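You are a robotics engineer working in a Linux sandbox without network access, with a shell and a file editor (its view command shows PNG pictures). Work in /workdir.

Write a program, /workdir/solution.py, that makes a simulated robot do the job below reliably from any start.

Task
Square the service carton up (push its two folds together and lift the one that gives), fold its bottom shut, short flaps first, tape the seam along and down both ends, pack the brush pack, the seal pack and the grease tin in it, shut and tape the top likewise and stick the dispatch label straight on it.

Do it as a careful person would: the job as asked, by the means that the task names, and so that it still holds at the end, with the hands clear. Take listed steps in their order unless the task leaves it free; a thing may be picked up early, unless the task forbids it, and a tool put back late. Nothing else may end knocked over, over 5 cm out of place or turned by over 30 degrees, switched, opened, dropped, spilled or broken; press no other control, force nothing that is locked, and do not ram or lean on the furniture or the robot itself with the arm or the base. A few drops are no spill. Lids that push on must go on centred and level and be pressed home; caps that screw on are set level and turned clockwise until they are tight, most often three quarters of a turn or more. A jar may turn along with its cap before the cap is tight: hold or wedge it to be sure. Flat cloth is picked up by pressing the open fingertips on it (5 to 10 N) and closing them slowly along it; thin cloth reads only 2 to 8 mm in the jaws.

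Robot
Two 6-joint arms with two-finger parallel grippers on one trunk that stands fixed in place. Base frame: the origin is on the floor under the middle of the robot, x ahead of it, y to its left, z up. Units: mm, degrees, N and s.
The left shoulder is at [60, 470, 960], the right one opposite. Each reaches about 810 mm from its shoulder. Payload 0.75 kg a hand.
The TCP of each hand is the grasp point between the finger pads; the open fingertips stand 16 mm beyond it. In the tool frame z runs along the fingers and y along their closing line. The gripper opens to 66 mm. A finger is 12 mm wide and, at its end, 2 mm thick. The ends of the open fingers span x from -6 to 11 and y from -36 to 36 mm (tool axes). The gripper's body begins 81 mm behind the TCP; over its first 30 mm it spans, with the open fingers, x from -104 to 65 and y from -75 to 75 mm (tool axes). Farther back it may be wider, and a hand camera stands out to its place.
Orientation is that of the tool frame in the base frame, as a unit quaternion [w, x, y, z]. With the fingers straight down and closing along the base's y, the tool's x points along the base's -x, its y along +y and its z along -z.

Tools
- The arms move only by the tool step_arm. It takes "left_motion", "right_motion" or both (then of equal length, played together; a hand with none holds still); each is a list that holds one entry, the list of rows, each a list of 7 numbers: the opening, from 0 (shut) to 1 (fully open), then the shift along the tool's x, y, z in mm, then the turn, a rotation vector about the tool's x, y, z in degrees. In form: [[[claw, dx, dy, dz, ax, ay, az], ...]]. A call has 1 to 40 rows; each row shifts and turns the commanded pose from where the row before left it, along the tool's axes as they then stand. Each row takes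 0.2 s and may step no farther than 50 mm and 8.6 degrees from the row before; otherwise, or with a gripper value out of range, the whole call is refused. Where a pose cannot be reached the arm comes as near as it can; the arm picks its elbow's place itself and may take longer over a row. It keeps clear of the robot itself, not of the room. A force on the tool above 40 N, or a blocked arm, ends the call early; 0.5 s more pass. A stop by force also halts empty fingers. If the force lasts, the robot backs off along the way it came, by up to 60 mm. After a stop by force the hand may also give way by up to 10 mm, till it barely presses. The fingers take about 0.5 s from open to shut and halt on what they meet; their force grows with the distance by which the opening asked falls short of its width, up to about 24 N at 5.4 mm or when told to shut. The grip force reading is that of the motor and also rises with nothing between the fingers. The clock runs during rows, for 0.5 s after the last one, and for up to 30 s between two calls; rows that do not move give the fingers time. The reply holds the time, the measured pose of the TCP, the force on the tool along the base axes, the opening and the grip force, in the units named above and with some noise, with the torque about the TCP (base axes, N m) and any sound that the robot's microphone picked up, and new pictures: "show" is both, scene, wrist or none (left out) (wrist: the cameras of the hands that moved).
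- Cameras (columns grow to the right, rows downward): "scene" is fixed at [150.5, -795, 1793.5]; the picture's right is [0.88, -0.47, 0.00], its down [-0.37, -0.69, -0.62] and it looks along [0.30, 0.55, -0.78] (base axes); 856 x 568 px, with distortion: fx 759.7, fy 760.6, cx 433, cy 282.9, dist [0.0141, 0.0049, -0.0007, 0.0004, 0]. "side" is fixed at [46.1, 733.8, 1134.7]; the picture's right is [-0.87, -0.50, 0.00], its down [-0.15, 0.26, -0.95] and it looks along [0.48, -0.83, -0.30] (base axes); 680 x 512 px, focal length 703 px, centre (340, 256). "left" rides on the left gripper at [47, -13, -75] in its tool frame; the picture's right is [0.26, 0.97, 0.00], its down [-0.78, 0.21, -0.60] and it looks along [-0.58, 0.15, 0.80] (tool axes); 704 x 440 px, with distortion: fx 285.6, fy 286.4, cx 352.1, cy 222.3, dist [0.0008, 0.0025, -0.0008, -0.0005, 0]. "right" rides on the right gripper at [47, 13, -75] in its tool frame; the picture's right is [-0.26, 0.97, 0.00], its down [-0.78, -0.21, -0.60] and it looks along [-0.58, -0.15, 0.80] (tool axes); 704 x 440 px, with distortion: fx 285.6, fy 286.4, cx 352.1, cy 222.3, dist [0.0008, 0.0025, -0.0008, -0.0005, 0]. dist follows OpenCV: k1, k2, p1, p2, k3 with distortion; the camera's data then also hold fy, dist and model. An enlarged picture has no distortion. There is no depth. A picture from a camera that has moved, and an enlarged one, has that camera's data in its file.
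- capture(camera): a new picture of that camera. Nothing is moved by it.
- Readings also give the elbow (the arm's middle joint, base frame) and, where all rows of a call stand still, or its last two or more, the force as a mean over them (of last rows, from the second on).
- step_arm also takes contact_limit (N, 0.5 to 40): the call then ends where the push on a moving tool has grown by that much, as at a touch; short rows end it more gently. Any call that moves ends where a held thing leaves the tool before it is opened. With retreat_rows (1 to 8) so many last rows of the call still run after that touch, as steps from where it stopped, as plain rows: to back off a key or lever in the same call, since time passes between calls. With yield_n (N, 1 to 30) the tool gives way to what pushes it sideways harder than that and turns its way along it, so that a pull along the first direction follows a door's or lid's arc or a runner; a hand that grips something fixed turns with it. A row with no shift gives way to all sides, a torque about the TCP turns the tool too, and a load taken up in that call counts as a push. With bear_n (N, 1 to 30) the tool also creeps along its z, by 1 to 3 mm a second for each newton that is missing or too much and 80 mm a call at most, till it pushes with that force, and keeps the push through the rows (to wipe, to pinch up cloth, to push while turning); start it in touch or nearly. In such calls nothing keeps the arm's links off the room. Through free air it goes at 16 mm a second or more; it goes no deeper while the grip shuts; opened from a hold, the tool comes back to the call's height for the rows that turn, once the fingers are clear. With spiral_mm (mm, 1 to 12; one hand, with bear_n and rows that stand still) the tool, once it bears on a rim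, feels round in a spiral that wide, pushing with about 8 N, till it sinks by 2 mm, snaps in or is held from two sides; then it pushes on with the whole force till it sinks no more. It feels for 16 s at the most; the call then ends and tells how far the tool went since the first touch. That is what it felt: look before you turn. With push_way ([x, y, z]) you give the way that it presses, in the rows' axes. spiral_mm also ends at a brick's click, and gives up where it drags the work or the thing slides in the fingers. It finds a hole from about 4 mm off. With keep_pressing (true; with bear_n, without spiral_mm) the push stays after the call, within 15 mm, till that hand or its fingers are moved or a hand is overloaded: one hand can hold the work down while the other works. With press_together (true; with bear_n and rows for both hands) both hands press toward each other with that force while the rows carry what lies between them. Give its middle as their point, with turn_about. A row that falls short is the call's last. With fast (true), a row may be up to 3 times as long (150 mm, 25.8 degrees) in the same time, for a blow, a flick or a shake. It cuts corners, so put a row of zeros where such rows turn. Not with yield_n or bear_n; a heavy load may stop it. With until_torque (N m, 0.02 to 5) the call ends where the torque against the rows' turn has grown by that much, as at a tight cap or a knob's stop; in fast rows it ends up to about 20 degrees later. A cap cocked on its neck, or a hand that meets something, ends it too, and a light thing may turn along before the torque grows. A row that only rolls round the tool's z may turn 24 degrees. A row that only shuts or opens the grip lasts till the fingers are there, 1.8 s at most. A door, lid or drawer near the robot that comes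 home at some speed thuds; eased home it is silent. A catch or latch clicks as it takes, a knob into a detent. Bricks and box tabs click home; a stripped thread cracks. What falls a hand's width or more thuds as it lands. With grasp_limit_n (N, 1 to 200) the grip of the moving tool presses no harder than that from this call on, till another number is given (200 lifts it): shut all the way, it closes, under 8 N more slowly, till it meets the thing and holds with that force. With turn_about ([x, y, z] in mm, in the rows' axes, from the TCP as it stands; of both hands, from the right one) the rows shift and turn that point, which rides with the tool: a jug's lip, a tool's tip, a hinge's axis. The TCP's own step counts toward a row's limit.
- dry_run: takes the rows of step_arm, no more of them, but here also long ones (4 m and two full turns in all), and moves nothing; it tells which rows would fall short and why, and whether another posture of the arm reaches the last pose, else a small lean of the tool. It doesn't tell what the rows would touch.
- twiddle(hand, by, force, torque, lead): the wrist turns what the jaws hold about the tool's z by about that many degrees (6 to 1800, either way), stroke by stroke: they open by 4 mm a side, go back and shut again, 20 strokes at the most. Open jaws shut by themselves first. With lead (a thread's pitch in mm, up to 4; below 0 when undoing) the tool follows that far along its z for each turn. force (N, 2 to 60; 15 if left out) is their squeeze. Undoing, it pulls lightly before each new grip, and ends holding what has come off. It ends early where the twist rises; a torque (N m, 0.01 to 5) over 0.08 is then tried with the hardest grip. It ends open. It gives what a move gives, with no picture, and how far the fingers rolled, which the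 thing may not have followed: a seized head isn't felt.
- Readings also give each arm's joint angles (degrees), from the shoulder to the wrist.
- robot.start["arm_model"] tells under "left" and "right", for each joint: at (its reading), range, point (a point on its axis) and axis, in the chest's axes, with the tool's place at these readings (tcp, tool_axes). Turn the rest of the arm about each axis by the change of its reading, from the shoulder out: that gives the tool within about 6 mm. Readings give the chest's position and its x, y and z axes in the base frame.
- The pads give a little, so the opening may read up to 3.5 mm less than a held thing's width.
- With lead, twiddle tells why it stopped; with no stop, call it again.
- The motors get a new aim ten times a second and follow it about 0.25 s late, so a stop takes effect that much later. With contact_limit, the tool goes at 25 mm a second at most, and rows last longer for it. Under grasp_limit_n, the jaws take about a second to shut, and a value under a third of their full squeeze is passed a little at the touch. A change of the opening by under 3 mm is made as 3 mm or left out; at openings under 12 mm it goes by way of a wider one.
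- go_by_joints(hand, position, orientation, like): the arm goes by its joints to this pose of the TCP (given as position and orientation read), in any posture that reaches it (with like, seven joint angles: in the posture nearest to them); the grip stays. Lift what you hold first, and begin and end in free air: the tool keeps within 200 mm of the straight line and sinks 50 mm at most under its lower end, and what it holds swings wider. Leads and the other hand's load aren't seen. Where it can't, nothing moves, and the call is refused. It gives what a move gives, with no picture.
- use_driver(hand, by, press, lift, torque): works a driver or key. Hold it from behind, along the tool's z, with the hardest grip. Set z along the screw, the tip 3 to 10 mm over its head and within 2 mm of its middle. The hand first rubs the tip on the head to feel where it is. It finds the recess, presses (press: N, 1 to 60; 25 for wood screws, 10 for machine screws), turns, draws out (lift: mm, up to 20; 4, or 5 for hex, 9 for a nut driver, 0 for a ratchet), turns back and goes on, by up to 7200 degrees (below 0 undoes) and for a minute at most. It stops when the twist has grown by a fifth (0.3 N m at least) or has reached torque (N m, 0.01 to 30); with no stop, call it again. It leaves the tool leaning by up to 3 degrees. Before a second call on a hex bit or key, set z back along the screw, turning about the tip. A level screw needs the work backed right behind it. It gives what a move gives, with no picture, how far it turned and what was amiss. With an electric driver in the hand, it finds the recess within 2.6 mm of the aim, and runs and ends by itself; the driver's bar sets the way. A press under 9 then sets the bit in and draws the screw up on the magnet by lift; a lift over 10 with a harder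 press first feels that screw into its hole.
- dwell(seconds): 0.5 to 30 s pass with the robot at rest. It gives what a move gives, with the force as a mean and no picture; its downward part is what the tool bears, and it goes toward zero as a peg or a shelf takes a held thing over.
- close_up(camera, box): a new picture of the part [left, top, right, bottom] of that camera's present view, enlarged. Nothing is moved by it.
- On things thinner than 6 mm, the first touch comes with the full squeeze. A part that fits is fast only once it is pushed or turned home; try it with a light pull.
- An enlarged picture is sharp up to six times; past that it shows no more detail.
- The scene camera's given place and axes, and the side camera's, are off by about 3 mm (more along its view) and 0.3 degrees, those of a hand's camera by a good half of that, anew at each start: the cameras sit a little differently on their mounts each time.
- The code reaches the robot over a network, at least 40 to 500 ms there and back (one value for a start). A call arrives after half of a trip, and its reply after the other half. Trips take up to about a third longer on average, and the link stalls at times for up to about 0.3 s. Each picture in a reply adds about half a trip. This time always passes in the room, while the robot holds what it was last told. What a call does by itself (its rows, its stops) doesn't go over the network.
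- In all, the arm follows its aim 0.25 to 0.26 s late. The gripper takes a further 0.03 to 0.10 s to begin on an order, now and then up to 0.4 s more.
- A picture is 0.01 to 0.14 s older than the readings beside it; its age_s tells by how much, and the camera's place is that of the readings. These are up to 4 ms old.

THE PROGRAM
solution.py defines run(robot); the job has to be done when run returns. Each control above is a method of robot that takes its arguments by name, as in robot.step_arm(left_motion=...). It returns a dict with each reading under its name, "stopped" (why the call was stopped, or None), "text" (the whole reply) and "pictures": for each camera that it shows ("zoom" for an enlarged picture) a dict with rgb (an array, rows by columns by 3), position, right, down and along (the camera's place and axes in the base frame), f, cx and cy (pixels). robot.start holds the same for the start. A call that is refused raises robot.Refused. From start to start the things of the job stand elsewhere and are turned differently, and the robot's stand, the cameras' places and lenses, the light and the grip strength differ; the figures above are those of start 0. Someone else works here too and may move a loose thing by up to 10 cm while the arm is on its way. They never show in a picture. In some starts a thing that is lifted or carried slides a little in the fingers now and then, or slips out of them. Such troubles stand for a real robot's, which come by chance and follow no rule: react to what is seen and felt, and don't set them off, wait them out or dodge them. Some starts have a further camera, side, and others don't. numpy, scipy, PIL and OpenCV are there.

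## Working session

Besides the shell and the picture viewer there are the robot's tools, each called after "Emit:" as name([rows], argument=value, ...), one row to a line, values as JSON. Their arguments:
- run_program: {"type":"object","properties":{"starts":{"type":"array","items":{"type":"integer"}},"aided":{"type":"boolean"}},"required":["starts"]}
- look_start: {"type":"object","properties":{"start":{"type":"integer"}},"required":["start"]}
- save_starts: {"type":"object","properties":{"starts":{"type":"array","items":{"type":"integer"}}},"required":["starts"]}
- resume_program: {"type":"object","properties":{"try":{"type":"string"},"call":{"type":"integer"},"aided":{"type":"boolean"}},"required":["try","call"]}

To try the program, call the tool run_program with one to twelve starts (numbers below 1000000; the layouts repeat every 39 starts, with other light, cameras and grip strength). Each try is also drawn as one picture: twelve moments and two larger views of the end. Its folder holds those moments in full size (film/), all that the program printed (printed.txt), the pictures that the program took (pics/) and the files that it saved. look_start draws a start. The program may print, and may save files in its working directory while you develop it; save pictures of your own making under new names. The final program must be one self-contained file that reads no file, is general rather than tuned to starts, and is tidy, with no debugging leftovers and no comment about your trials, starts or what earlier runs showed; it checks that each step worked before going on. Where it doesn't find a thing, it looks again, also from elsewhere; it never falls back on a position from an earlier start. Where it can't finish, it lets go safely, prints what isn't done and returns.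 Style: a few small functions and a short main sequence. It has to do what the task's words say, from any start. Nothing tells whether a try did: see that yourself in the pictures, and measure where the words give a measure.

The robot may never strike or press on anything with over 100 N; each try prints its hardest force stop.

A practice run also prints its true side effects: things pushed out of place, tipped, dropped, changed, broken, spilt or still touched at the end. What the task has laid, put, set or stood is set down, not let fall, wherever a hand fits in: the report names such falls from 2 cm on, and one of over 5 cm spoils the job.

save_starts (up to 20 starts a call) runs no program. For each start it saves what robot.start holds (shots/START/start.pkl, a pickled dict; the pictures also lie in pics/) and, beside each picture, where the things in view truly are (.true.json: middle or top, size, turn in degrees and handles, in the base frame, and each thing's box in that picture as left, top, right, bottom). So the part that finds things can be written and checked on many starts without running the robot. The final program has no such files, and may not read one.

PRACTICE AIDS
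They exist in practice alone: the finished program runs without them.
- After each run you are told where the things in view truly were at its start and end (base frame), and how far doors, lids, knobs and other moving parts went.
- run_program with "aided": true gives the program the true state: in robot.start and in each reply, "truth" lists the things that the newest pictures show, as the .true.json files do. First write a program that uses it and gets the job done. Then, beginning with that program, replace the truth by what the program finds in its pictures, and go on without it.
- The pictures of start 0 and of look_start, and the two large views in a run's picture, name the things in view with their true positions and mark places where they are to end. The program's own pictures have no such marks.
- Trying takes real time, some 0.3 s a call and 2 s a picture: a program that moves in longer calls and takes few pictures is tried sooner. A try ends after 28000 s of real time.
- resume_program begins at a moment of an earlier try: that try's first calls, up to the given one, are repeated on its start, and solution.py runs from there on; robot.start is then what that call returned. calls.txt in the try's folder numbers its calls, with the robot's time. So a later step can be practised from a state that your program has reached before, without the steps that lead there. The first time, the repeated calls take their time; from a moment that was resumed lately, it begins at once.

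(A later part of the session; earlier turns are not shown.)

```bash
cd /workdir; cat src/l_turn.py src/m_fill.py src/y_main.py dev/main.py dev/dbg.py src/f_survey.py
```

```text
# ---------------------------------------------------------------- turning over and opening the top

def carry(rig, start, goal, rolls, grip):
    """Take the carton between the open hands, and set it down at the goal, rolled from one angle to the other."""
    def hands(k, *how):
        return squeezing(start + k * (goal - start), rolls[0] + k * (rolls[1] - rolls[0]), grip, *how)

    def both(speed, *poses):
        left, right = zip(*poses)
        rig.go(speed, 30, left=list(left), right=list(right))

    for arm, pose in zip(rig.arms.values(), hands(0, 30, 25)):
        arm.opening = 66
        rig.hover(arm, *pose[:2], True)
    both(40, hands(0, 0, 15), hands(0), hands(0, 0, 0, 15))
    both(80, *[hands(k, 30, 0, 15) for k in np.linspace(0, 1, 10)])
    both(30, hands(1, 0, 0, 15))
    both(40, hands(1), hands(1, 0, 15), hands(1, 30, 25))


def turn_over(rig, bench, box, site):
    """Stand the carton on its bottom at the site, in two quarter turns."""
    def quarter(start, goal, rolls, grip):
        grips = [grip + off * X for off in (-50, -25, 0, 25, 50)]
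        rooms = [min(squeezing_room(rig, bench, *hold, g, bench.at) for hold in zip((start, goal), rolls)) for g in grips]
        return max(rooms), (start, goal, rolls, grips[np.argmax(rooms)])

    rests = [V(x, y, 175) for x in (340, 380, 420) for y in (-130, -165, -200) if x > bench.edge + 60]
    plans = [(quarter(box.pose, rest, (180, 180 + turn), -34 * Z), quarter(rest, site, (180 + turn, 180 + 2 * turn), 34 * Z))
             for rest in rests for turn in (90, -90)]
    for _, how in max(plans, key=lambda plan: min(room for room, _ in plan)):
        carry(rig, *how)
    return look_at_box(rig, Box(site, ON_BOTTOM), rig.left, rig.right)
# ---------------------------------------------------------------- packing

LEAN = 23                                   # the hand fits into the carton only when it leans
BERTH = {BRUSH: (1, 10), SEAL: (-1, 6), TIN: (0, 0)}        # which end it goes to, and the grip from the pack's middle


def spread_longs(rig, box):
    """Bend both long flaps outward at once, to make room for the hand."""
    def both(speed, *goals):
        rig.go(speed, touching=True, **{side: [on_edge(box, side, *goal) for goal in goals] for side in rig.arms})

    for side, arm in rig.arms.items():
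        arm.opening = 40
        rig.hover(arm, *on_edge(box, side, 0, 0, 18)[:2])
    both(35, (0,), *[(a, 11) for a in np.linspace(0, -46, 8)])
    rig.call("dwell", seconds=5)
    both(50, (-35,), (-24,), (-24, 0, 30))
    box.flaps.update(left=-24, right=-24)
    return look_at_box(rig, box, rig.left, rig.right)


def packing_grasp(rig, bench, box, kind, pose):
    """The room that the right hand has to take a pack at this pose with the lean that it needs, and how it does."""
    ways = [(turn, LEAN, 0, BERTH[kind][1]) for turn in range(0, 360, 20 if kind is TIN else 180)]
    return max((grasp_room(bench, rig.right, kind, pose, how, box.room()) - abs(wrap(pose[2] + how[0] - 70)) / 40, how) for how in ways)


def fetch(rig, bench, box, kind):
    """Take a pack in the right hand; the left one first hands it on if it lies out of reach."""
    def fits(pose):
        return packing_grasp(rig, bench, box, kind, pose)[0] > 7

    if not fits(bench.at[kind]):
        shift_pack(rig, bench, kind, lambda pose: -norm(pose[:2] - SHOULDER["right"][:2]) - abs(pose[2] - 70) / 2, fits, box.room())
    rig.park(rig.left)
    room, how = packing_grasp(rig, bench, box, kind, bench.locate(rig, kind, rig.right))
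    if room < 0:
        raise Failed(f"the {kind.name} has got out of reach")
    take(rig, bench, rig.right, kind, how)


def pack(rig, bench, box, kind):
    """Set a pack on the carton's floor; to get to an end, the hand has to lean that way too."""
    def pose(k, z):
        p, R = grasp(kind, V(*box.at(57 * end * k, 35 - off)[:2], bearing(box.l)), 0, LEAN, 20 * end, off)
        return p + (z + (16 if end else 5)) * Z, R

    (end, off), right = BERTH[kind], rig.right
    attempt(rig, fetch, bench, box, kind)
    rig.hover(right, *pose(.6, 190))
    rig.go(80, right=[pose(.6, 50), pose(1, 20)])
    rig.go(30, right=pose(1, 0))
    rig.grip(right, kind.blocks[0][1] + 11)
    del bench.at[kind]
    rig.go(60, right=[pose(.85, 25), pose(.6, 50), pose(.6, 190)])
    return look_at_box(rig, box, right)
# ---------------------------------------------------------------- the job

def let_go(rig):
    """Open both hands and take them up, clear of everything."""
    for arm in rig.arms.values():
        arm.push = 0 * Z
        arm.anchor()
        rig.grip(arm, 66)
        rig.move(60, **{arm.side: (arm.p + 30 * Z, arm.R)})
        rig.rise(arm)


def attempt(rig, step, *arguments, tries=3):
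    """Do a step; if it fails, let go and begin it again."""
    for left in reversed(range(tries)):
        try:
            return step(rig, *arguments)
        except Failed as trouble:
            if not left:
                raise
            print(f"{trouble}; trying again")
            let_go(rig)


def dev(robot):
    def survey(S):
        S['bench']=b=Bench(look_around(S['rig'])); log(b.edge,b.end,*[f'{k.name[:5]}{p.round()}' for k,p in b.at.items()])
    def site(S): S['site']=choose_site(S['rig'],S['bench'],ON_FLAPS)
    def square(S): site(S); S['tube']=square_up(S['rig'],S['bench'],S['site'])
    def stand(S): S['box']=stand_up(S['rig'],S['tube'],S['site'])
    def shorts(S): S['box']=fold_shorts(S['rig'],S['box'])
    def longs(S): S['box']=fold_longs(S['rig'],S['box'])
    def gun(S): take_gun(S['rig'],S['bench'])
    def tape(S): D.box=S['box']; lay_tape(S['rig'],S['box']); D.box=None
    def back(S): return_gun(S['rig'],S['bench'])
    def flip(S): S['site']=choose_site(S['rig'],S['bench'],ON_BOTTOM); S['box']=turn_over(S['rig'],S['bench'],S['box'],S['site'])
    def spread(S): S['box']=spread_longs(S['rig'],S['box'])
    def brush(S): S['box']=pack(S['rig'],S['bench'],S['box'],BRUSH)
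    def seal(S): S['box']=pack(S['rig'],S['bench'],S['box'],SEAL)
    def tin(S): S['box']=pack(S['rig'],S['bench'],S['box'],TIN)
    def shorts2(S): shorts(S)
    def longs2(S): longs(S)
    def gun2(S): gun(S)
    def tape2(S): tape(S)
    def back2(S): back(S)
    stages(robot,[(f.__name__,f) for f in (survey,square,stand,shorts,longs,gun,tape,back,flip,spread,brush,seal,tin,shorts2,longs2,gun2,tape2,back2)])
# ---- development harness
import pickle, os, traceback, time
np.set_printoptions(precision=1, suppress=True, linewidth=200)
class D:
    f=None; n=0; truth={}; seen={}; views=[]; rig=None; quiet=False
def log(*a):
    if D.f is None: D.f=open('log.txt','a')
    print(*a,file=D.f,flush=True)
def note(r):
    D.truth={t['name'].replace('service carton ','').replace('service ',''):t for t in r.get('truth',[])}; D.seen.update(D.truth)
class Spy:
    def __init__(s,r): s.r=r; s.start=r.start; s.Refused=r.Refused; note(r.start)
    def __getattr__(s,name):
        def f(**k):
            r=getattr(s.r,name)(**k); D.n+=1; note(r); return r
        return f
def cstate():
    T=D.truth; o=''
    if 'carton' in T: o+=f"c{T['carton']['centre']} y{T['carton']['yaw']} t{T['carton']['tilt']} "
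    g=lambda k:f"{T[k]['now']:.0f}".replace('-0','0') if k in T else '.'
    return o.replace('.0','')+'W'+(g('left wall') if 'left wall' in T else g('right wall'))+''.join(' '+e[0].upper()+','.join(g(f'{w} {e} flap') for w in('left','right','front','back')) for e in('bottom','top'))
def where():
    F=[f for f in traceback.extract_stack()[:-2] if f.name not in('go','move','follow','swing','park','run','_move','<module>','main','f','g','<lambda>','dev','rise','hover','roll','touch') and 'solution' in f.filename]
    return f'{F[-1].name[:14]}:{F[-1].lineno}' if F else ''
_m=Rig.move
def _move(s,*a,**k):
    h0=len(s.heard); r=_m(s,*a,**k); o=f"#{D.n} {where()}"
    for h in SHOULDER:
        if k.get(h) is not None:
            g=k[h][-1] if isinstance(k[h],list) else k[h]; A=s.arms[h]
            o+=f" {h[0].upper()}{A.p.round().astype(int)} e{(A.p-g[0]).round().astype(int)} F{V(*s.reply[h+'_wrist_force']).round().astype(int)} w{A.width:.0f}"
    t=D.truth.get('red tape gun')
    if getattr(D,'box',None) and t and 'handles' in t:
        B=Box(truebox(),D.box.height); c=V(*t['centre']); h=V(*t['handles'][0]); g=np.degrees(np.arctan2((h-c)@B.u,(h-c)[2]))-11.2; c_,s_=cs(g); c-=B.at()
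        o+=f" gun{g:.0f} roller{V(c@B.u-141.5*s_+50.5*c_,c@B.l,c[2]-141.5*c_-50.5*s_).round().astype(int)} t{t['tilt']:.0f}"
    if 'pack' in where() or 'take' in where() or 'set_d' in where():
        for n in('brush pack','seal pack','grease tin'):
            t=D.truth.get(n)
            if t and norm(V(*t['centre'])-A.p)<150: o+=f" {n[0]}{V(*t['centre']).astype(int)}y{t['yaw']:.0f}t{t['tilt']:.0f}"
    c=cstate(); c,D.c=('' if c==getattr(D,'c','') else c),c
    if (not D.quiet and 'view_from' not in o and 'look_at' not in o and (c or min(A.p[2] for A in s.arms.values() if k.get(A.side) is not None)<1030 or 'gun' in o)) or r: log(o,'STOP '+(str(r)[:90] if r!='out of reach' else s.reply['text'].split('out of reach')[1].split('\n')[0][42:150]) if r else '',s.heard[h0:][:60],c)
    return r
Rig.move=_move
def keep(v,tag=''):
    D.views.append(dict(n=D.n,tag=tag or where(),name=v.name,q=v.q,K=v.K,dist=v.dist,given=v.given,p=v.p,R=v.R,jpg=cv2.imencode('.jpg',v.rgb[...,::-1],[cv2.IMWRITE_JPEG_QUALITY,95])[1],truth=dict(D.truth),seen=dict(D.seen))); return v
_v,_o=Rig.view,Rig.overview
Rig.view=lambda s,*a,**k:keep(_v(s,*a,**k))
Rig.overview=lambda s,*a,**k:keep(_o(s,*a,**k))
def snap(name,P,size=400):
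    for cam in('scene','side'):
        if not hasattr(D,cam): setattr(D,cam,View(cam,D.rig.robot.capture(camera=cam)['pictures'][cam]))
        c=getattr(D,cam); fr=V(*c.rgb.shape[1::-1]); half=fr*min(.5,size*c.K[0,0]/norm(P-c.p)/fr[1]/2); m=np.clip(c.project(P),half,fr-half)
        r=D.rig.robot.close_up(camera=cam,box=[int(v) for v in(*(m-half),*(m+half))]); cv2.imwrite(f'{name}_{cam[1]}.png',r['pictures']['zoom']['rgb'][...,::-1])
    log('   snap',name,cstate())
def run(robot):
    robot=Spy(robot)
    try: dev(robot)
    except Exception as e: log('EXC',repr(e),[(f.name,f.lineno) for f in traceback.extract_tb(e.__traceback__) if 'solution' in f.filename][2:]); print('EXC',repr(e)[:150])
    finally: pickle.dump((D.views,D.seen,D.rig and D.rig.errors),open('views.pkl','wb'))
import io
KINDS={k.name:k for k in(BRUSH,SEAL,TIN,LABEL,GUN,FLAT,LEAFLET)}
class Pk(pickle.Pickler):
    def persistent_id(s,o):
        if isinstance(o,Kind): return o.name
        if isinstance(o,Spy): return 'robot'
def save_state(S,name):
    S['n']=D.n; S['seen']=D.seen; S['stage']=name; sc=S['rig'].reply; S['rig'].reply={k:v for k,v in sc.items() if k not in('pictures',)}
    flat=lambda o:{'__c':type(o).__name__,**{k:flat(v) for k,v in vars(o).items()}} if type(o).__name__ in('Rig','Arm','Bench','Box','Folds','View') else ({k:flat(v) for k,v in o.items()} if type(o) is dict else o)
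    with open(f'st_{name}.pkl','wb') as f: Pk(f).dump(flat(S))
    log(f'=== {name} done call={D.n} t={sc["time_s"]:.0f}')
def load_state(path,robot):
    class U(pickle.Unpickler):
        def persistent_load(s,i): return robot if i=='robot' else KINDS[i]
    def un(o):
        if type(o) is not dict: return o
        o={k:un(v) for k,v in o.items()}
        if '__c' not in o: return o
        c=globals()[o.pop('__c')]; x=c.__new__(c); x.__dict__.update(o); return x
    S=un(U(open(path,'rb')).load()); r=S['rig']; r.left,r.right=r.arms['left'],r.arms['right']; D.n=S['n']; D.seen.update({k:v for k,v in S['seen'].items() if k not in D.seen}); D.rig=r
    return S
def truebox():
    T=D.seen
    if 'back wall' not in T or 'carton' not in T: return V(0,0,0)
    c=(V(*T['carton']['centre'])+T['back wall']['centre'])/2
    return V(c[0],c[1],wrap(T['carton']['yaw']-165,180)+165)
def spy(name,fmt):
    o,n=(globals(),name) if '.' not in name else (globals()[name.split('.')[0]],name.split('.')[1])
    f=o[n] if type(o) is dict else getattr(o,n)
    def g(*a,**k):
        t=time.time()
        try: r=f(*a,**k)
        except Failed as e: log('  !',name,e); raise
        m=fmt(r,*a)
        if m: log('  >',name,m,f'({time.time()-t:.0f}s)' if time.time()-t>8 else '')
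        return r
    o.__setitem__(n,g) if type(o) is dict else setattr(o,n,g)
def tr(k):
    t=D.seen.get({'tape gun':'red tape gun'}.get(k.name,k.name))
    if k is FLAT and 'carton' in D.seen: t=D.seen['carton']; return V(*(V(*t['centre'])+75*az(t['yaw']))[:2],t['yaw'])
    return V(*t['centre'][:2],t['yaw']) if t else None
spy('Bench.locate',lambda r,b,rig,k,*a:f'{k.name} {r} true {tr(k)}')
spy('search',lambda r,*a:f'{r[0].round()} share {r[1]:.2f} true {truebox()} {cstate()}')
spy('squaring_plan',lambda r,rig,b:f'{b.at[FLAT]} -> {r[0]} {r[1]}')
spy('choose_site',lambda r,rig,b,h:f'{r} score {site_score(rig,b,Box(r,h)):.0f}')
def stages(robot,L):
    cfg=eval(open('/workdir/cfg.txt').read()); S={}; names=[n for n,_ in L]; i=0
    if cfg.get('state'): S=load_state(cfg['state'],robot); i=names.index(S['stage'])+1
    else: D.rig=S['rig']=Rig(robot)
    for n,f in L[i:]:
        D.quiet=n in cfg.get('quiet',('survey',)) or cfg.get('quiet')=='all'; f(S); save_state(S,n)
        if n in cfg.get('snap',()): snap(n,V(400,-170,830),520)
        if n==cfg.get('stop'): break
LOOKS = {   # camera place, point of the table that it looks at, roll
    "left": [((330, 330, 1110), (480, 260), 0), ((370, 200, 1100), (440, 100), 70), ((260, 120, 1040), (720, -100), 80),
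             ((350, 60, 1090), (560, -120), 0), ((300, 20, 1120), (380, -80), -60), ((400, 130, 1060), (680, -60), -80),
             ((250, 230, 1090), (640, 20), -30), ((330, 200, 1030), (560, 60), 20)],
    "right": [((330, -560, 1110), (500, -560), 0), ((400, -420, 1100), (460, -400), -70),
              ((260, -330, 1040), (720, -150), -80), ((380, -150, 1090), (560, -50), 0), ((300, -80, 1120), (380, -50), 60),
              ((400, -260, 1060), (680, -100), 80), ((250, -400, 1090), (640, -200), 30), ((330, -220, 1030), (560, -120), -20)]}


def look_around(rig):
    """Pictures of the whole table from both hands, which also serve to calibrate the arms."""
    rig.park(rig.left, rig.right)
    views = [rig.overview()]
    for side, arm in rig.arms.items():
        for place, target, roll in LOOKS[side]:
            rig.swing(arm, *eye(V(*place), V(*target, TABLE), roll))
            views.append(rig.view(arm))
        rig.park(arm)
    errors = calibrate(views)
    for name in list(errors):
        errors[name + " wood"] = wood_tone([v.correct(errors) for v in views if v.name == name])
    rig.set_errors(errors)
    return [v.correct(rig.errors) for v in views]


def view_from_above(rig, arm, point, side=0):
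    """A picture of a place from a hand that stays raised beside it; side turns the stand about the place."""
    out, height = unit((SHOULDER[arm.side] - point) * V(1, 1, 0)), max(1120, point[2] + 260)
    stands = (eye(V(*(point + back * rot(Z * side * k) @ out)[:2], height), point, roll)
              for k in (1, .7, .4, 0) for back in (*range(130, 500, 20), 60, 1) for roll in (0, 40, -40, 80, -80))
    rig.rise(arm)
    rig.swing(arm, *next((pose for pose in stands if arm.reaches(*pose, margin=8)), (arm.p, arm.R)))
    return rig.view(arm)


def hand_points(p, R, width=0):
    """Points on the outside of a hand: fingers, rail, the two cameras and the motor."""
    w = width / 2
    parts = [((-6, 10), (w + 2,), (-16,)), ((-10, 13), (w + 9,), (0,)), ((-14, 16), (w + 16,), (15,)),
             ((-24, 25), (w + 30,), (50,)), ((-28, 25), (0, 40, 75), (65, 95)), ((-104, -65), (22,), (90, 130)),
             ((65,), (30,), (65, 90)), ((-25, 25), (25,), (150, 200))]
    points = [(x, s * y, -b) for part in parts for x, y, b in itertools.product(*part) for s in (1, -1)]
    return p + np.array(points) @ R.T


def distance(points, pose, blocks):
    """Least distance from the points to the blocks (length, width, x, y, height) of a thing at that pose."""
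    own, b = (points - V(*pose[:2], TABLE)) @ rot(Z * pose[2]), np.array(blocks, float)
    out = np.dstack([np.abs(own[:, None, :2] - b[:, 2:4]) - b[:, :2] / 2, own[:, None, 2] - b[:, 4]])
    return (np.linalg.norm(np.maximum(out, 0), axis=2) + np.minimum(out.max(2), 0)).min()


def patch(pose, length, width, z=5):
    """Points that cover an oblong on the table."""
    grid = itertools.product(np.linspace(-.5, .5, int(length / 25) + 2), np.linspace(-.5, .5, int(width / 25) + 2))
    return placed(np.array([(length * i, width * j, z) for i, j in grid]), pose)


class Bench:
    """Where the things lie on the table."""

    REGIONS = {GUN: ((250, -900), (750, -330)), LEAFLET: ((570, -450), (900, 0)), FLAT: ((220, -550), (750, 0))}

    def __init__(self, views):
        (self.edge, self.end), self.at = table_corner(views), {}
        for kind in (GUN, LEAFLET, FLAT, LABEL, *PACKS):
            self.at[kind] = kind.find(views, *self.REGIONS.get(kind, ((200, -300), (750, 500))))
            if self.at[kind] is None:
                raise Failed(f"the {kind.name} is not to be seen")

    def locate(self, rig, kind, *arms):
        """Look at a thing again, since it may have been moved; if it does not show, look from other sides too."""
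        point, views = V(*self.at[kind][:2], TABLE + kind.height), []
        for side, span in ((0, 125), (50, 200), (-50, 350)):
            views += [rig.overview(point, 2 * span + 250)] + [view_from_above(rig, arm, point, side) for arm in arms]
            pose = kind.find(views, point[:2] - span, point[:2] + span)
            if pose is not None:
                self.at[kind] = pose
                return pose
        raise Failed(f"the {kind.name} is not to be seen")

    def gap(self, points, kinds=(GUN, LEAFLET, LABEL)):
        """Least distance from the points to these things and to the robot's own slab."""
        return min([distance(points, (0, 0, 0), [(360, 1300, 0, 0, 93)])]
                   + [distance(points, self.at[k], k.blocks) for k in kinds if k in self.at])

    def in_the_way(self, points, margin):
        return {k for k in PACKS if k in self.at and distance(points, self.at[k], k.blocks) < margin}
```

```bash
cd /workdir; cat src/i_packs.py src/j_square.py; cat dev/l2.py dev/l3.py
```

```text
# ---------------------------------------------------------------- moving the packs

def grasp(kind, pose, turn, tilt, roll=0, off=0):
    """Hand pose that takes a pack across its width, with the fingers leaning toward its bearing plus turn."""
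    ahead = az(pose[2] + turn)
    R = rot(ahead * roll) @ tool(aim(pose[2] + turn, tilt), x=-ahead)
    return tip(V(*pose[:2], TABLE + kind.blocks[0][4] - 15) + off * ahead, R)


def opening(kind):
    return min(66, kind.blocks[0][1] + 19)


def grasp_room(bench, arm, kind, pose, how, also=()):
    """Free room round the hand in this grasp, up to 12 mm; negative if it hits something or is out of reach."""
    p, R = grasp(kind, pose, *how)
    if not (arm.reaches(p, R) and arm.reaches(p + 70 * Z, R)):
        return -99
    points = hand_points(p, R, opening(kind))
    points = np.r_[points, points - 40 * R[:, 2]]
    return min(12, bench.gap(points) - 4, bench.gap(points, set(PACKS) - {kind}) + 4, *(distance(points, *a) - 4 for a in also))


def best_grasp(bench, arm, kind, also=()):
    """The roomiest and most upright way for this arm to take a pack: its worth, and (turn, tilt, roll)."""
    ways = itertools.product(range(0, 360, 20 if kind is TIN else 180), (0, 15, -15, 30, -30, 42), (0, 8, -8, 16, -16))
    return max((grasp_room(bench, arm, kind, bench.at[kind], how, also) - abs(how[1]) / 15 - abs(how[2]) / 3, how) for how in ways)


def take(rig, bench, arm, kind, how):
    """Pick a pack up by a grasp chosen just before."""
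    arm.opening = opening(kind)
    p, R = grasp(kind, bench.at[kind], *how)
    rig.hover(arm, p - 40 * R[:, 2] + 30 * Z, R)
    rig.go(80, **{arm.side: [(p - 40 * R[:, 2], R), (p - 22 * R[:, 2], R)]})
    rig.go(40, **{arm.side: (p, R)})
    rig.grip(arm, 0, 10)
    rig.go(80, **{arm.side: (p + 50 * Z, R)})
    if abs(arm.width - kind.blocks[0][1]) > 9:
        raise Failed(f"the {kind.name} is not in the hand")


def set_down(rig, arm, kind, p, R):
    rig.go(40, **{arm.side: (p + 1 * Z, R)})
    rig.grip(arm, opening(kind))
    rig.go(80, **{arm.side: (p - 30 * R[:, 2], R)})


def spots(bench, worth):
    """Places on the left half of the table, the best first."""
    grid = itertools.product(np.arange(bench.edge + 50, 620, 25), np.arange(-50, bench.end - 50, 25), range(0, 180, 30))
    return sorted((V(*spot) for spot in grid), key=worth, reverse=True)


def shift_pack(rig, bench, kind, worth, fits=lambda spot: True, also=()):
    """Put a pack on the free spot of most worth that fits; also holds the (pose, blocks) of the upright carton."""
    arm = max(rig.arms.values(), key=lambda a: best_grasp(bench, a, kind, also)[0] + 6 * (a is rig.left))
    rig.park(rig.arms[OTHER[arm.side]])
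    start = bench.locate(rig, kind, arm)
    room, how = best_grasp(bench, arm, kind, also)
    for spot in spots(bench, worth):
        if bench.gap(patch(spot, *kind.blocks[0][:2]), set(bench.at) - {kind}) < 28 or not fits(spot):
            continue
        for pose in (spot, spot + 180 * Z):
            if room > -20 and grasp_room(bench, arm, kind, pose, how, also) > 8:
                take(rig, bench, arm, kind, how)
                p, R = grasp(kind, pose, *how)
                rig.hover(arm, p + 30 * Z, R, height=TABLE + 125)
                bench.at[kind] = pose
                set_down(rig, arm, kind, p, R)
                return rig.rise(arm)
    raise Failed(f"there is no way to shift the {kind.name} from {start[:2].round()}")


def clear_away(rig, bench, points, margin):
    """Shift the packs that lie near these points off to the left."""
    for _ in range(8):
        kinds = bench.in_the_way(points, margin)
        if not kinds:
            return
        kind = max(kinds, key=lambda k: best_grasp(bench, rig.left, k)[0])
        attempt(rig, shift_pack, bench, kind, lambda pose: min(pose[1], 260) - abs(pose[0] - 380) / 2)
    raise Failed("the packs are still in the way")


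# ---------------------------------------------------------------- squaring up

class Folds:
    """Poses of the two shut hands at the folds of the flat carton; s runs from the left fold to the right one."""

    def __init__(self, pose, offset, tilt, lean, camera, right_tilt):
        self.u = az(wrap(pose[2] + 90, 180) - 90)
        self.n = np.cross(Z, self.u)
        self.fold = V(*pose[:2], TABLE) - 185 * self.u
        self.origin = self.fold + offset * self.n
        self.tilt, self.lean, self.camera, self.right_tilt = tilt, lean, camera, right_tilt

    def left(self, s, z, more=0):
        R = rot(self.n * -(self.tilt + more)) @ rot(self.u * self.lean) @ tool(-Z, x=self.camera * self.n)
        return tip(self.origin + s * self.u + (z + 1 + 8 * cs(self.lean)[1]) * Z, R)

    def right(self, s, z, tilt=None, y=0):
        R = rot(self.n * (self.right_tilt if tilt is None else tilt)) @ tool(-Z, x=-self.n)
        return tip(self.origin + s * self.u + (z + 1) * Z, R, y)

    def corner(self, angle, ds, dz, tilt, y=0):
        """The right hand at the fold that rises, with the short walls at that angle."""
        c, s = cs(angle)
        return self.right(220 + 150 * c + 3 * s + ds, 150 * s + dz, tilt, y)

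    def tube(self):
        """Where the squared tube will lie."""
        return V(*(self.fold + 110 * self.u)[:2], bearing(self.u), 82)


def squaring_way(rig, bench, pose, margin):
    """The plainest way to take the flat carton at this pose, as (cost, how, points that the hands take up)."""
    ways = itertools.product((-25, 0, 28), (33, 40), (0, 15, 30), (-1, 1), (33, 22))
    if pinch_turn(rig, Folds(pose, 0, 0, 0, 1, 0).tube()) is None:
        return None
    for how in sorted(ways, key=lambda w: w[2] + w[1] - w[4]):
        folds = Folds(pose, *how)
        left, right = folds.left(-14, 0, 5), folds.right(384, 5)
        if rig.left.reaches(*folds.left(15, 0), margin=margin / 2) and rig.right.reaches(*right, margin=margin / 2):
            hands = np.r_[hand_points(*left), hand_points(*right)]
            if (bench.gap(hands) > margin and min(left[0][0], right[0][0]) > bench.edge + 15 + margin
                    and hands[:, 2].min() > TABLE - 3 and rig.right.reaches(*folds.corner(125, -26, 0, 33, 17), margin=margin / 4)):
                return 2 * (how[2] + how[1] - how[4]), how, hands
    return None


def squaring_plan(rig, bench):
    """Where to slide the flat carton, how to take it there, and the points that all this sweeps."""
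    flat = bench.at[FLAT]
    way = squaring_way(rig, bench, flat, 7)
    if way:
        return flat, *way[1:]
    turns = {0, round(wrap(np.clip(wrap(flat[2] + 90, 180), -8, 30) - 90 - flat[2], 180)), round(wrap(105 - flat[2], 180))}
    steps, best = np.arange(-220, 141, 20), (np.inf,)
    for cost, *shift in sorted((np.hypot(x, y) + 4 * abs(a), x, y, a) for x in steps for y in steps for a in turns):
        pose = flat + shift
        if cost < best[0] and pose[0] > bench.edge + 65:
            swept = np.concatenate([patch(flat + k * V(*shift), 370, 250) for k in (.3, .65, 1)])
            way = bench.gap(swept) > min(10, bench.gap(patch(flat, 370, 250))) and squaring_way(rig, bench, pose, 18)
            if way and cost + way[0] < best[0]:
                best = cost + way[0], pose, way[1], np.r_[way[2], swept]
    if len(best) == 1:
        raise Failed("there is no room to square the carton up")
    return best[1:]


def slide(rig, start, goal):
    """Drag the flat carton with the open right hand pressed on it."""
    def pose(k, force=0):
        folds = Folds(start + k * (goal - start), 0, 0, 0, 1, 0)
        return *tip(folds.fold + 195 * folds.u + 7 * Z, tool(-Z, x=-folds.n)), -force * Z

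    rig.park(rig.left)
    rig.right.opening = 66
    p, R, _ = pose(0)
    rig.hover(rig.right, p + 40 * Z, R)
    rig.go(40, right=[pose(0), pose(0, 18)])
    rig.go(60, 15, right=[pose(k, 18) for k in (.25, .5, .75, 1)])
    p, R, _ = pose(1)
    rig.go(60, right=[(p, R), (p + 40 * Z, R)])


def make_room(rig, bench, site):
    """Shift packs and slide the flat carton till both hands can get at its folds; tells how they can."""
    for _ in range(6):
        start = bench.locate(rig, FLAT, rig.left, rig.right)
        goal, how, points = squaring_plan(rig, bench)
        points = np.r_[points, patch(site, 290, 230)]
        if bench.in_the_way(points, 14):
            clear_away(rig, bench, points, 14)
        elif goal is start:
            return Folds(goal, *how)
        if goal is not start:
            slide(rig, start, goal)
            bench.at[FLAT] = goal
    raise Failed("the flat carton does not get to where it can be squared")


def push_folds(rig, folds):
    """Push the two folds together and lift the right one till the short walls stand at 75 degrees."""
    u, left, right = folds.u, rig.left, rig.right
    left.opening = right.opening = 0
    rig.hover(left, *folds.left(-14, 40))
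    rig.hover(right, *folds.right(384, 40))
    zl = rig.touch(left, *folds.left(-14, 0)) - 1
    zr = rig.touch(right, *folds.right(384, 0))
    rig.go(40, left=folds.left(-14, zl), right=folds.right(384, zr + 8))
    rig.go(25, touching=True, left=[(*folds.left(0, zl), f * u) for f in (0, 22)],
           right=[(*folds.right(370, zr + 8), -f * u) for f in (0, 22)])
    arc = [(8, 26, 33), (20, 13, 30), (30, 9, 25), (45, 7, 20), (60, 7, 12), (75, 7, 5)]
    rig.go(35, left=[(*folds.left(0, zl, a / 12), f * u) for a, f, _ in arc],
           right=[(*folds.corner(a, 0, zr + 5, min(t, folds.right_tilt)), -f * rot(folds.n * -a * .4) @ u) for a, f, t in arc])
    return zl, zr


def overbend(rig, folds, zl, zr):
    """Take the raised corner in the fork of the right hand and bend the walls past square, so that they stay so."""
    def fork(angle, ds, dz, k=1):
        return *folds.corner(angle, ds, zr + 5 + dz, 5 + 28 * k, 15 * k + 2), 0 * Z, 30 * k

    rig.go(25, 15, right=[fork(75, -2, -4, k / 4) for k in (1, 2, 3, 4)])
    rig.go(25, touching=True, right=[fork(75, -2, 6), fork(75, -26, 6), fork(75, -26, -4)])
    rig.go(100, left=[folds.left(-15, zl + 15, 6), folds.left(-25, zl + 100), folds.left(-80, zl + 220)])
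    rig.go(45, touching=True, right=[fork(a, -26, -4) for a in (90, 105, 120, 133)])
    rig.call("dwell", seconds=30)
    rig.go(45, touching=True, right=[fork(a, -26, -3) for a in (120, 105, 90)] + [fork(90, -26, 45)])


def look_at_tube(rig, guess):
    point = V(*guess[:2], TABLE + 100)
    views = [view_from_above(rig, arm, point) for arm in (rig.left, rig.right)] + [rig.overview(point, 480)]
    return search(views, lying, guess, (12, 12, 4, 8))


def square_up(rig, bench, site):
    """Open the flat carton into a tube; tells where that lies."""
    folds = make_room(rig, bench, site)
    overbend(rig, folds, *push_folds(rig, folds))
    tube, share = look_at_tube(rig, folds.tube())
    if share < .45 or tube[3] < 65:
        raise Failed("the carton has not opened up")
    del bench.at[FLAT]
    return tube


def pinch(tube, turn, up=21, back=0):
    """The right hand at the upper bottom flap of the lying tube, which it bends up a little."""
    u, (c, s) = az(tube[2]), cs(tube[3])
    n = np.cross(Z, u)
    p = V(*tube[:2], TABLE) + 147 * c * u + (147 * s + 1.5 + up) * Z - (101 + back) * n
    return p, rot(u * -25) @ tool(rot(Z * turn) @ n, x=u)


def pinch_turn(rig, tube):
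    return next((t for t in (25, 10, -5, -20, -35) if rig.right.reaches(*pinch(tube, t, 0, 45))), None)


def stand_up(rig, tube, site):
    """Lift the tube by a bottom flap and stand it on its top flaps at the site."""
    turn, u, right = pinch_turn(rig, tube), az(tube[2]), rig.right
    if turn is None:
        raise Failed("the tube's flap is out of reach")
    rig.park(rig.left)
    right.opening = 40
    p, R = pinch(tube, turn)
    rig.hover(right, *pinch(tube, turn, 0, 45))
    rig.go(60, right=[pinch(tube, turn, 0, 5), (p, R)])
    rig.grip(right, 0)
    if not 1 < right.width < 8:
        raise Failed("the tube's flap is not in the hand")
    c, s = cs(tube[3])
    middle = V(*tube[:2], TABLE + 75 * s) + 73.5 * c * u
    straight, goal = pinch(tube, turn, 0, 5)[0], V(*site[:2], TABLE + 126)

    def hand(k, place, yaw=0):
        M = rot(Z * yaw) @ rot(u * -90 * k)
        return place + M @ (p + k * (straight - p) - middle), M @ rot(u * 25 * k) @ R

    path = []
    for k in np.linspace(0, 1, 10)[1:]:
        c, s = cs(90 * k)
        path.append(hand(k, V(*(middle + (goal - middle) * k * k)[:2], TABLE + 126 * s + 75 * c + 85 * k)))
    yaw = wrap(site[2] - tube[2])
    rig.go(100, 30, right=path + [hand(1, goal + 85 * Z, yaw * k / 8) for k in range(1, 9)] + [hand(1, goal + 15 * Z, yaw)])
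    rig.go(30, right=hand(1, goal, yaw))
    rig.grip(right, 26)
    rig.go(right=(right.p + 60 * Z, right.R))
    return look_at_box(rig, Box(site, ON_FLAPS, tube[3] - 3), rig.left, right)


def lab(E,d,pitch,psi,depth):
    k=np.cross(Z,d); M=rot(k*pitch); n=M@Z; z=M@rot(Z*psi)@d; R=tool(z,y=-n)
    return (E+depth*d-14*z-R@V(2,0,0),R)
def run(robot):
    b=Bot(robot); b.claw['right']=0; b.claw['left']=0; C,u,l=box(b)
    p,R=b.pose('right'); b.go(right=(p+V(0,-60,120),R))
    p,R=b.pose('left'); b.go(left=[(p+80*Z,R),(p+V(0,200,140),R)]); b.pic('scene')
    t=b.seen['dispatch label']; P=V(*t['centre']); d=az(t['yaw']+90); E=P-57*d
    b.claw['left']=.5; L=lambda E,p=15:lab(E,d,p,-25,8)
    b.swing('left',*L(E-50*d+80*Z),flip=True); b.go(left=L(E-35*d),v=60); b.pic('left','w1'); b.snap('a',E,160)
    b.go(left=L(E),v=20,contact_limit=12); b.snap('b',E,160); b.pic('left','w2'); b.grip('left',0,6); b.snap('c',E,160); b.thing('dispatch label')
    b.go(left=L(E-10*d+25*Z),v=30); b.snap('d',E,160); b.thing('dispatch label'); b.thing('label feeder')
    b.go(left=L(E-30*d+130*Z),v=40); b.snap('e',E+80*Z,240); b.pic('left','w3'); b.thing('dispatch label'); b.thing('label feeder')
def lab(E,d,pitch,psi,depth):
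    k=np.cross(Z,d); M=rot(k*pitch); n=M@Z; z=M@rot(Z*psi)@d; R=tool(z,y=-n)
    return (E+depth*d-14*z-R@V(2,0,0),R)
def run(robot):
    b=Bot(robot); b.claw['right']=0; b.claw['left']=0; C,u,l=box(b); d=-u; E=C+70*u+15*l
    L=lambda E,p=15,c=0:(*lab(E,d,p,-25,8),c)
    def st(n): b.snap(n,C+10*u,220); b.thing('dispatch label')
    p,R=b.pose('right'); b.go(right=(p+V(0,-200,0),R))
    p,R=b.pose('left'); b.go(left=(p+V(-60,0,90),R)); b.go(left=L(E+100*Z-12*u),v=100); st('a')
    b.go(left=L(E+55*Z-12*u),v=40); st('b')
    b.go(left=L(E+30*Z-4*u,20),v=30); st('c')
    b.go(left=L(E+10*Z,28),v=20); st('d')
    b.go(left=[L(E+10*Z,28,.12)]*4); st('e')
    b.go(left=L(E+16*Z+30*u,28,.12),v=20); st('f')
    b.go(left=L(E+66*Z+40*u,28,0),v=60); st('g')
```

```bash
cd /workdir; cat src/e_things.py src/c_fit.py; sed -n 1,40p src/b_cam.py
```

```text
# ---------------------------------------------------------------- finding the things

def top_view(views, z, likeness, centre, half):
    """How like the wanted colour each point of a level square is (4 mm a pixel), and the points."""
    steps = np.arange(-half, half, 4.)
    P = V(*centre[:2], z) + steps[:, None, None] * X + steps[:, None] * Y
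    seen = []
    for v in views:
        c = colours(v, P) - v.wood
        usable = (c.max(2) > -.95) & ((P - v.p) @ v.R[:, 2] > 30)
        seen.append(np.where(usable, likeness(c[..., 0] - c[..., 1], c[..., 1] - c[..., 2], c.max(2)), np.nan))
    count = np.isfinite(seen).sum(0)
    return np.float32(np.nansum(seen, 0) / (count + .3)), P


def ramp(value, low, high):
    return np.clip((value - low) / (high - low), 0, 1)


def oblong(length, width, x=0, y=0):
    return V(x, y, 0) + sheet(V(-length, -width, 0) / 2, length * X, width * Y)


def ring(radius, x=0, y=0):
    return V(x, y, 0) + radius * np.array([az(a) for a in np.linspace(0, 360, int(radius * .6), False)])


def level(polygon, z):
    return np.stack([polygon, np.roll(polygon, -1, 0)], 1) + z * Z


def solid(polygon, low, high):
    sides = [sheet(a, b - a, (high - low) * Z) for a, b in level(polygon, low)]
    return np.array(sides + [polygon + high * Z])


def placed(points, pose):
    """Points of a thing, with the thing at (x, y, bearing) on the table."""
    return points @ rot(Z * pose[2]).T + V(pose[0], pose[1], TABLE)


class Kind:
    """How a thing looks from above: patches of its colour at a height, its edges, and the room that it takes."""

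    def __init__(self, name, likeness, height, patches, period, blocks, edges=None):
        self.name, self.likeness, self.height, self.patches = name, likeness, height, patches
        self.period, self.blocks = period, blocks
        self.faces = np.concatenate([solid(oblong(*b[:4]), 0, b[4]) for b in blocks]) if edges is None else np.zeros((0, 4, 3))
        self.edges = outlined(self.faces)[0] if edges is None else np.concatenate(edges)

    def model(self, pose):
        return placed(self.edges, pose), placed(self.faces, pose)

    def find(self, views, low, high):
        """The thing's (x, y, bearing) if it shows with its middle between two corners, else None."""
        low, high = V(*low), V(*high)
        like, P = top_view(views, TABLE + self.height, self.likeness, (low + high) / 2, max(high - low) / 2 + 240)
        allowed = ((P[..., :2] > low) & (P[..., :2] < high)).all(2)
        r, best = int(np.abs(np.concatenate(self.patches)).max() * 1.42 / 4) + 6, (0,)
        for angle in np.arange(-self.period / 2, self.period / 2, 4):
            inside = np.zeros((2 * r + 1, 2 * r + 1), np.float32)
            for patch in self.patches:
                cv2.fillPoly(inside, [np.int32(placed(patch, (0, 0, angle))[:, 1::-1] * 4 + 16 * r)], 1, shift=4)
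            around = cv2.dilate(inside, np.ones((9, 9))) - inside
            score = cv2.filter2D(like, -1, inside / inside.sum() - around / around.sum(), borderType=cv2.BORDER_CONSTANT) * allowed
            best = max(best, (score.max(), *P.reshape(-1, 3)[score.argmax(), :2], angle))
        if best[0] < .25:
            return None
        pose = fit_edges(views, self.model, best[1:], (4, 4, 3), reach=16)[0]
        return V(*pose[:2], wrap(pose[2], self.period))


def red(warm, yellow, bright):
    return ramp(warm, .3, .6)


def green(warm, yellow, bright):
    return ramp(-warm, .25, .5)


def lemon(warm, yellow, bright):
    return ramp(yellow, .25, .5) * ramp(-warm, -.2, -.1)


def brown(warm, yellow, bright):
    return ramp(warm + .3 * yellow, .04, .1) * ramp(-warm, -.3, -.2) * ramp(-yellow, -.35, -.25)


def white(warm, yellow, bright):
    return ramp(-yellow, .12, .25) * ramp(bright, .2, .45) * ramp(-warm, -.1, 0)


def pale(warm, yellow, bright):
    return ramp(-yellow, .12, .22) * ramp(bright, -.5, -.3) * ramp(-warm, -.1, 0)


BRUSH = Kind("brush pack", red, 27, [oblong(80, 45)], 180, [(80, 45, 0, 0, 30)])
SEAL = Kind("seal pack", green, 24, [oblong(70, 52)], 180, [(70, 52, 0, 0, 26)])
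TIN = Kind("grease tin", lemon, 30, [ring(25)], 1, [(46, 46, 0, 0, 34)], [level(ring(25), 34)])
LABEL = Kind("dispatch label", white, 75, [oblong(114, 76)], 180, [(118, 120, 26, 0, 75), (114, 76, 0, 0, 75)],
             [level(oblong(114, 76), 75)])
GUN = Kind("tape gun", red, 48, [oblong(130, 24, -88, -17.5), ring(37, 35.5, 7.5)], 360,
           [(130, 24, -88, -17.5, 46), (104, 104, 35.5, 7.5, 58), (80, 60, 114, -33, 56)],
           [level(ring(55, 35.5, 7.5), 53), level(ring(38, 35.5, 7.5), 53), level(oblong(130, 22, -88, -17.5), 42)])
FLAT = Kind("flat carton", brown, 9, [oblong(370, 250)], 180, [(370, 252, 0, 0, 12)],
            [level(oblong(370, 250), 9), level(oblong(370, 98), 9)[::2]])
LEAFLET = Kind("leaflet", pale, 2, [oblong(90, 420)], 90, [(160, 420, 35, 0, 20), (130, 420, 50, 0, 265)],
               [level(oblong(90, 420), 2)[3:]])
PACKS = SEAL, BRUSH, TIN


def wood_tone(views):
    """Colour of the bare table top in these views, all of one camera."""
    P = V(320, -700, TABLE) + np.arange(0, 380, 6)[:, None, None] * X + np.arange(0, 1030, 6)[:, None] * Y
    c = np.concatenate([colours(v, P).reshape(-1, 3) for v in views])
    c = c[c[:, 0] - c[:, 2] > .25]
    return np.median(c[c[:, 1] > np.median(c[:, 1])], 0)


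def table_corner(views):
    """x of the table's near edge and y of its left end."""
    like, P = top_view(views, TABLE, lambda warm, yellow, bright: ramp(warm + yellow, -.3, -.15), (560, 120), 400)
    edge = np.argmax(np.median(like[:, :110], 1) > .5)
    return P[edge, 0, 0], P[0, np.flatnonzero(np.median(like[edge:edge + 90], 0) > .5)[-1], 1]


# ---------------------------------------------------------------- fitting shapes to pictures

def colours(view, P):
    """Log colour that the view shows at the points P; nan outside the picture."""
    uv = np.float32(view.project(P)).reshape(-1, P.shape[-2], 2)
    found = [cv2.remap(view.log, part[..., 0], part[..., 1], cv2.INTER_LINEAR, borderValue=[np.nan] * 3)
             for part in np.array_split(uv, len(uv) // 30000 + 1)]
    return np.concatenate(found).reshape(P.shape)


def hidden(eye, P, faces):
    """Which of the points lie behind one of the parallelograms."""
    o, a, b = faces[:, 0], faces[:, 1] - faces[:, 0], faces[:, 3] - faces[:, 0]
    n = np.cross(a, b)
    d = eye - P
    far = np.linalg.norm(d, axis=1)[:, None]
    t = ((o * n).sum(1) - P @ n.T) / (d @ n.T + 1e-9)
    hit = P[:, None] + t[..., None] * d[:, None] - o
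    nn = (n * n).sum(1)
    i, j = (np.cross(hit, b) * n).sum(2) / nn, (np.cross(a, hit) * n).sum(2) / nn
    return ((t * far > 6) & (t < 1) & (np.minimum(i, j) > .01) & (np.maximum(i, j) < .99)).any(1)


def fit_edges(views, model, x, spread, reach=36):
    """Parameters near x that lay the model's edges on edges in the views, and the share of them that is seen.

    model(x) gives its edges (n, 2, 3) and the faces (m, 4, 3) that may hide them."""
    x0, x, spread, rng = V(*x), V(*x), V(*spread), np.random.default_rng(0)
    ends = model(x)[0]
    cuts = [np.arange(4, norm(b - a) - 3, 8) / norm(b - a) for a, b in ends]
    which, part = np.repeat(np.arange(len(ends)), list(map(len, cuts))), np.concatenate(cuts)[:, None]

    def points(x):
        e = model(x)[0][which]
        return e[:, 0] * (1 - part) + e[:, 1] * part

    for width, blurs in ((1, (5, 4, 3, 3, 2, 2, 1.5, 1.5)), (.25, (1.5, 1.2, 1, 1, .7, .7))):
        P, (ends, faces) = points(x), model(x)
        along = ends[which, 1] - ends[which, 0]
        along /= np.linalg.norm(along, axis=1)[:, None]
        moves = np.array([(points(x + d * .1) - P) * 10 for d in np.diag(spread)])
        profiles, gains = [], []
        for v in views:
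            across = np.cross(along, P - v.p)
            across /= np.linalg.norm(across, axis=1)[:, None]
            grid = (P[:, None, None] + along[:, None, None] * V(-4, -2, 0, 2, 4)[:, None, None]
                    + across[:, None, None] * np.arange(-reach - 1, reach + 2)[:, None])
            c = colours(v, grid).mean(1)
            step = c[:, 2:] - c[:, :-2]
            grey = step.mean(2, keepdims=True)
            g = (grey[..., 0] ** 2 + 4 * ((step - grey) ** 2).sum(2)) / .08 ** 2
            seen = ~hidden(v.p, P, faces) & np.isfinite(g[:, reach]) & ((P - v.p) @ v.R[:, 2] > 30)
            profiles.append(np.nan_to_num(g / (1 + g))[seen])
            gains.append((moves * across).sum(2)[:, seen])
        profiles, gains = np.float32(np.concatenate(profiles)), np.float32(np.concatenate(gains, 1))
        if len(profiles) < 20:
            return x, 0.0
        profiles -= cv2.blur(profiles, (15, 1)) * .7
        mean, cov, rows = 0 * x, np.eye(len(x)) * width ** 2, np.arange(len(profiles))
        for blur in blurs:
            soft = cv2.GaussianBlur(profiles, (0, 1), blur, borderType=cv2.BORDER_CONSTANT) * max(1, blur) ** .5
            tries = rng.multivariate_normal(mean, cov, 1200)
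            at = np.clip(np.float32(tries) @ gains + reach + .5, 0, 2 * reach).astype(int)
            score = soft[rows, at].sum(1) - .5 * ((tries + (x - x0) / spread) ** 2).sum(1)
            best = tries[np.argsort(score)[-40:]]
            mean, cov = best.mean(0), np.cov(best.T) * 1.5 + np.eye(len(x)) * 1e-4
        x = x + mean * spread
    at = np.clip(mean @ gains + reach + .5, 0, 2 * reach).astype(int)
    return x, float((cv2.dilate(profiles, np.ones((1, 3)))[rows, at] > .15).mean())


def sheet(o, a, b):
    """Corners of the parallelogram that a and b span from o."""
    return np.array([o, o + a, o + a + b, o + b])


def outlined(faces):
    faces = np.array(faces)
    return np.stack([faces, np.roll(faces, -1, 1)], 2).reshape(-1, 2, 3), faces


# ---------------------------------------------------------------- cameras

class View:
    """A picture with its camera; q holds the joint readings if it rides on a hand."""

    def __init__(self, name, pic, q=None):
        self.name, self.q, self.rgb = name, q, np.ascontiguousarray(pic["rgb"])
        self.K = np.array([[pic["f"], 0, pic["cx"]], [0, pic.get("fy", pic["f"]), pic["cy"]], [0, 0, 1]])
        self.dist = V(*pic.get("dist", [0] * 5))
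        self.given = V(*pic["position"]), np.stack([pic["right"], pic["down"], pic["along"]], 1)
        self.p, self.R = self.given
        self.log = np.log(cv2.GaussianBlur(np.float32(self.rgb), (0, 0), .7) + 12)

    def correct(self, errors):
        """errors[name]: turn (3) and shift (3) of the camera on its mount, then the arm's errors."""
        (p, R), e = self.given, errors[self.name]
        p, R = p + R @ e[3:6], R @ rot(e[:3])
        self.p, self.R = (p, R) if self.q is None else shifted(self.name, self.q, e[6:], p, R)
        self.wood = errors.get(self.name + " wood")
        return self

    def project(self, P):
        d = (P - self.p) @ self.R
        z = np.maximum(d[..., 2], 1)
        x, y = np.clip(d[..., 0] / z, -3, 3), np.clip(d[..., 1] / z, -3, 3)
        k1, k2, p1, p2, k3 = self.dist
        r = np.minimum(x * x + y * y, 2.5)
        s = 1 + r * (k1 + r * (k2 + r * k3))
        x, y = x * s + 2 * p1 * x * y + p2 * (r + 2 * x * x), y * s + p1 * (r + 2 * y * y) + 2 * p2 * x * y
        return np.stack([x * self.K[0, 0] + self.K[0, 2], y * self.K[1, 1] + self.K[1, 2]], -1)

    def rays(self, uv):
        """Directions of pixels in the camera's own axes."""
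        n = cv2.undistortPoints(np.float64(uv).reshape(-1, 1, 2), self.K, self.dist).reshape(-1, 2)
        return np.c_[n, np.ones(len(n))]

    def on_plane(self, uv, z):
        d = self.rays(uv) @ self.R.T
        return self.p + d * (z - self.p[2]) / d[:, 2:]
```

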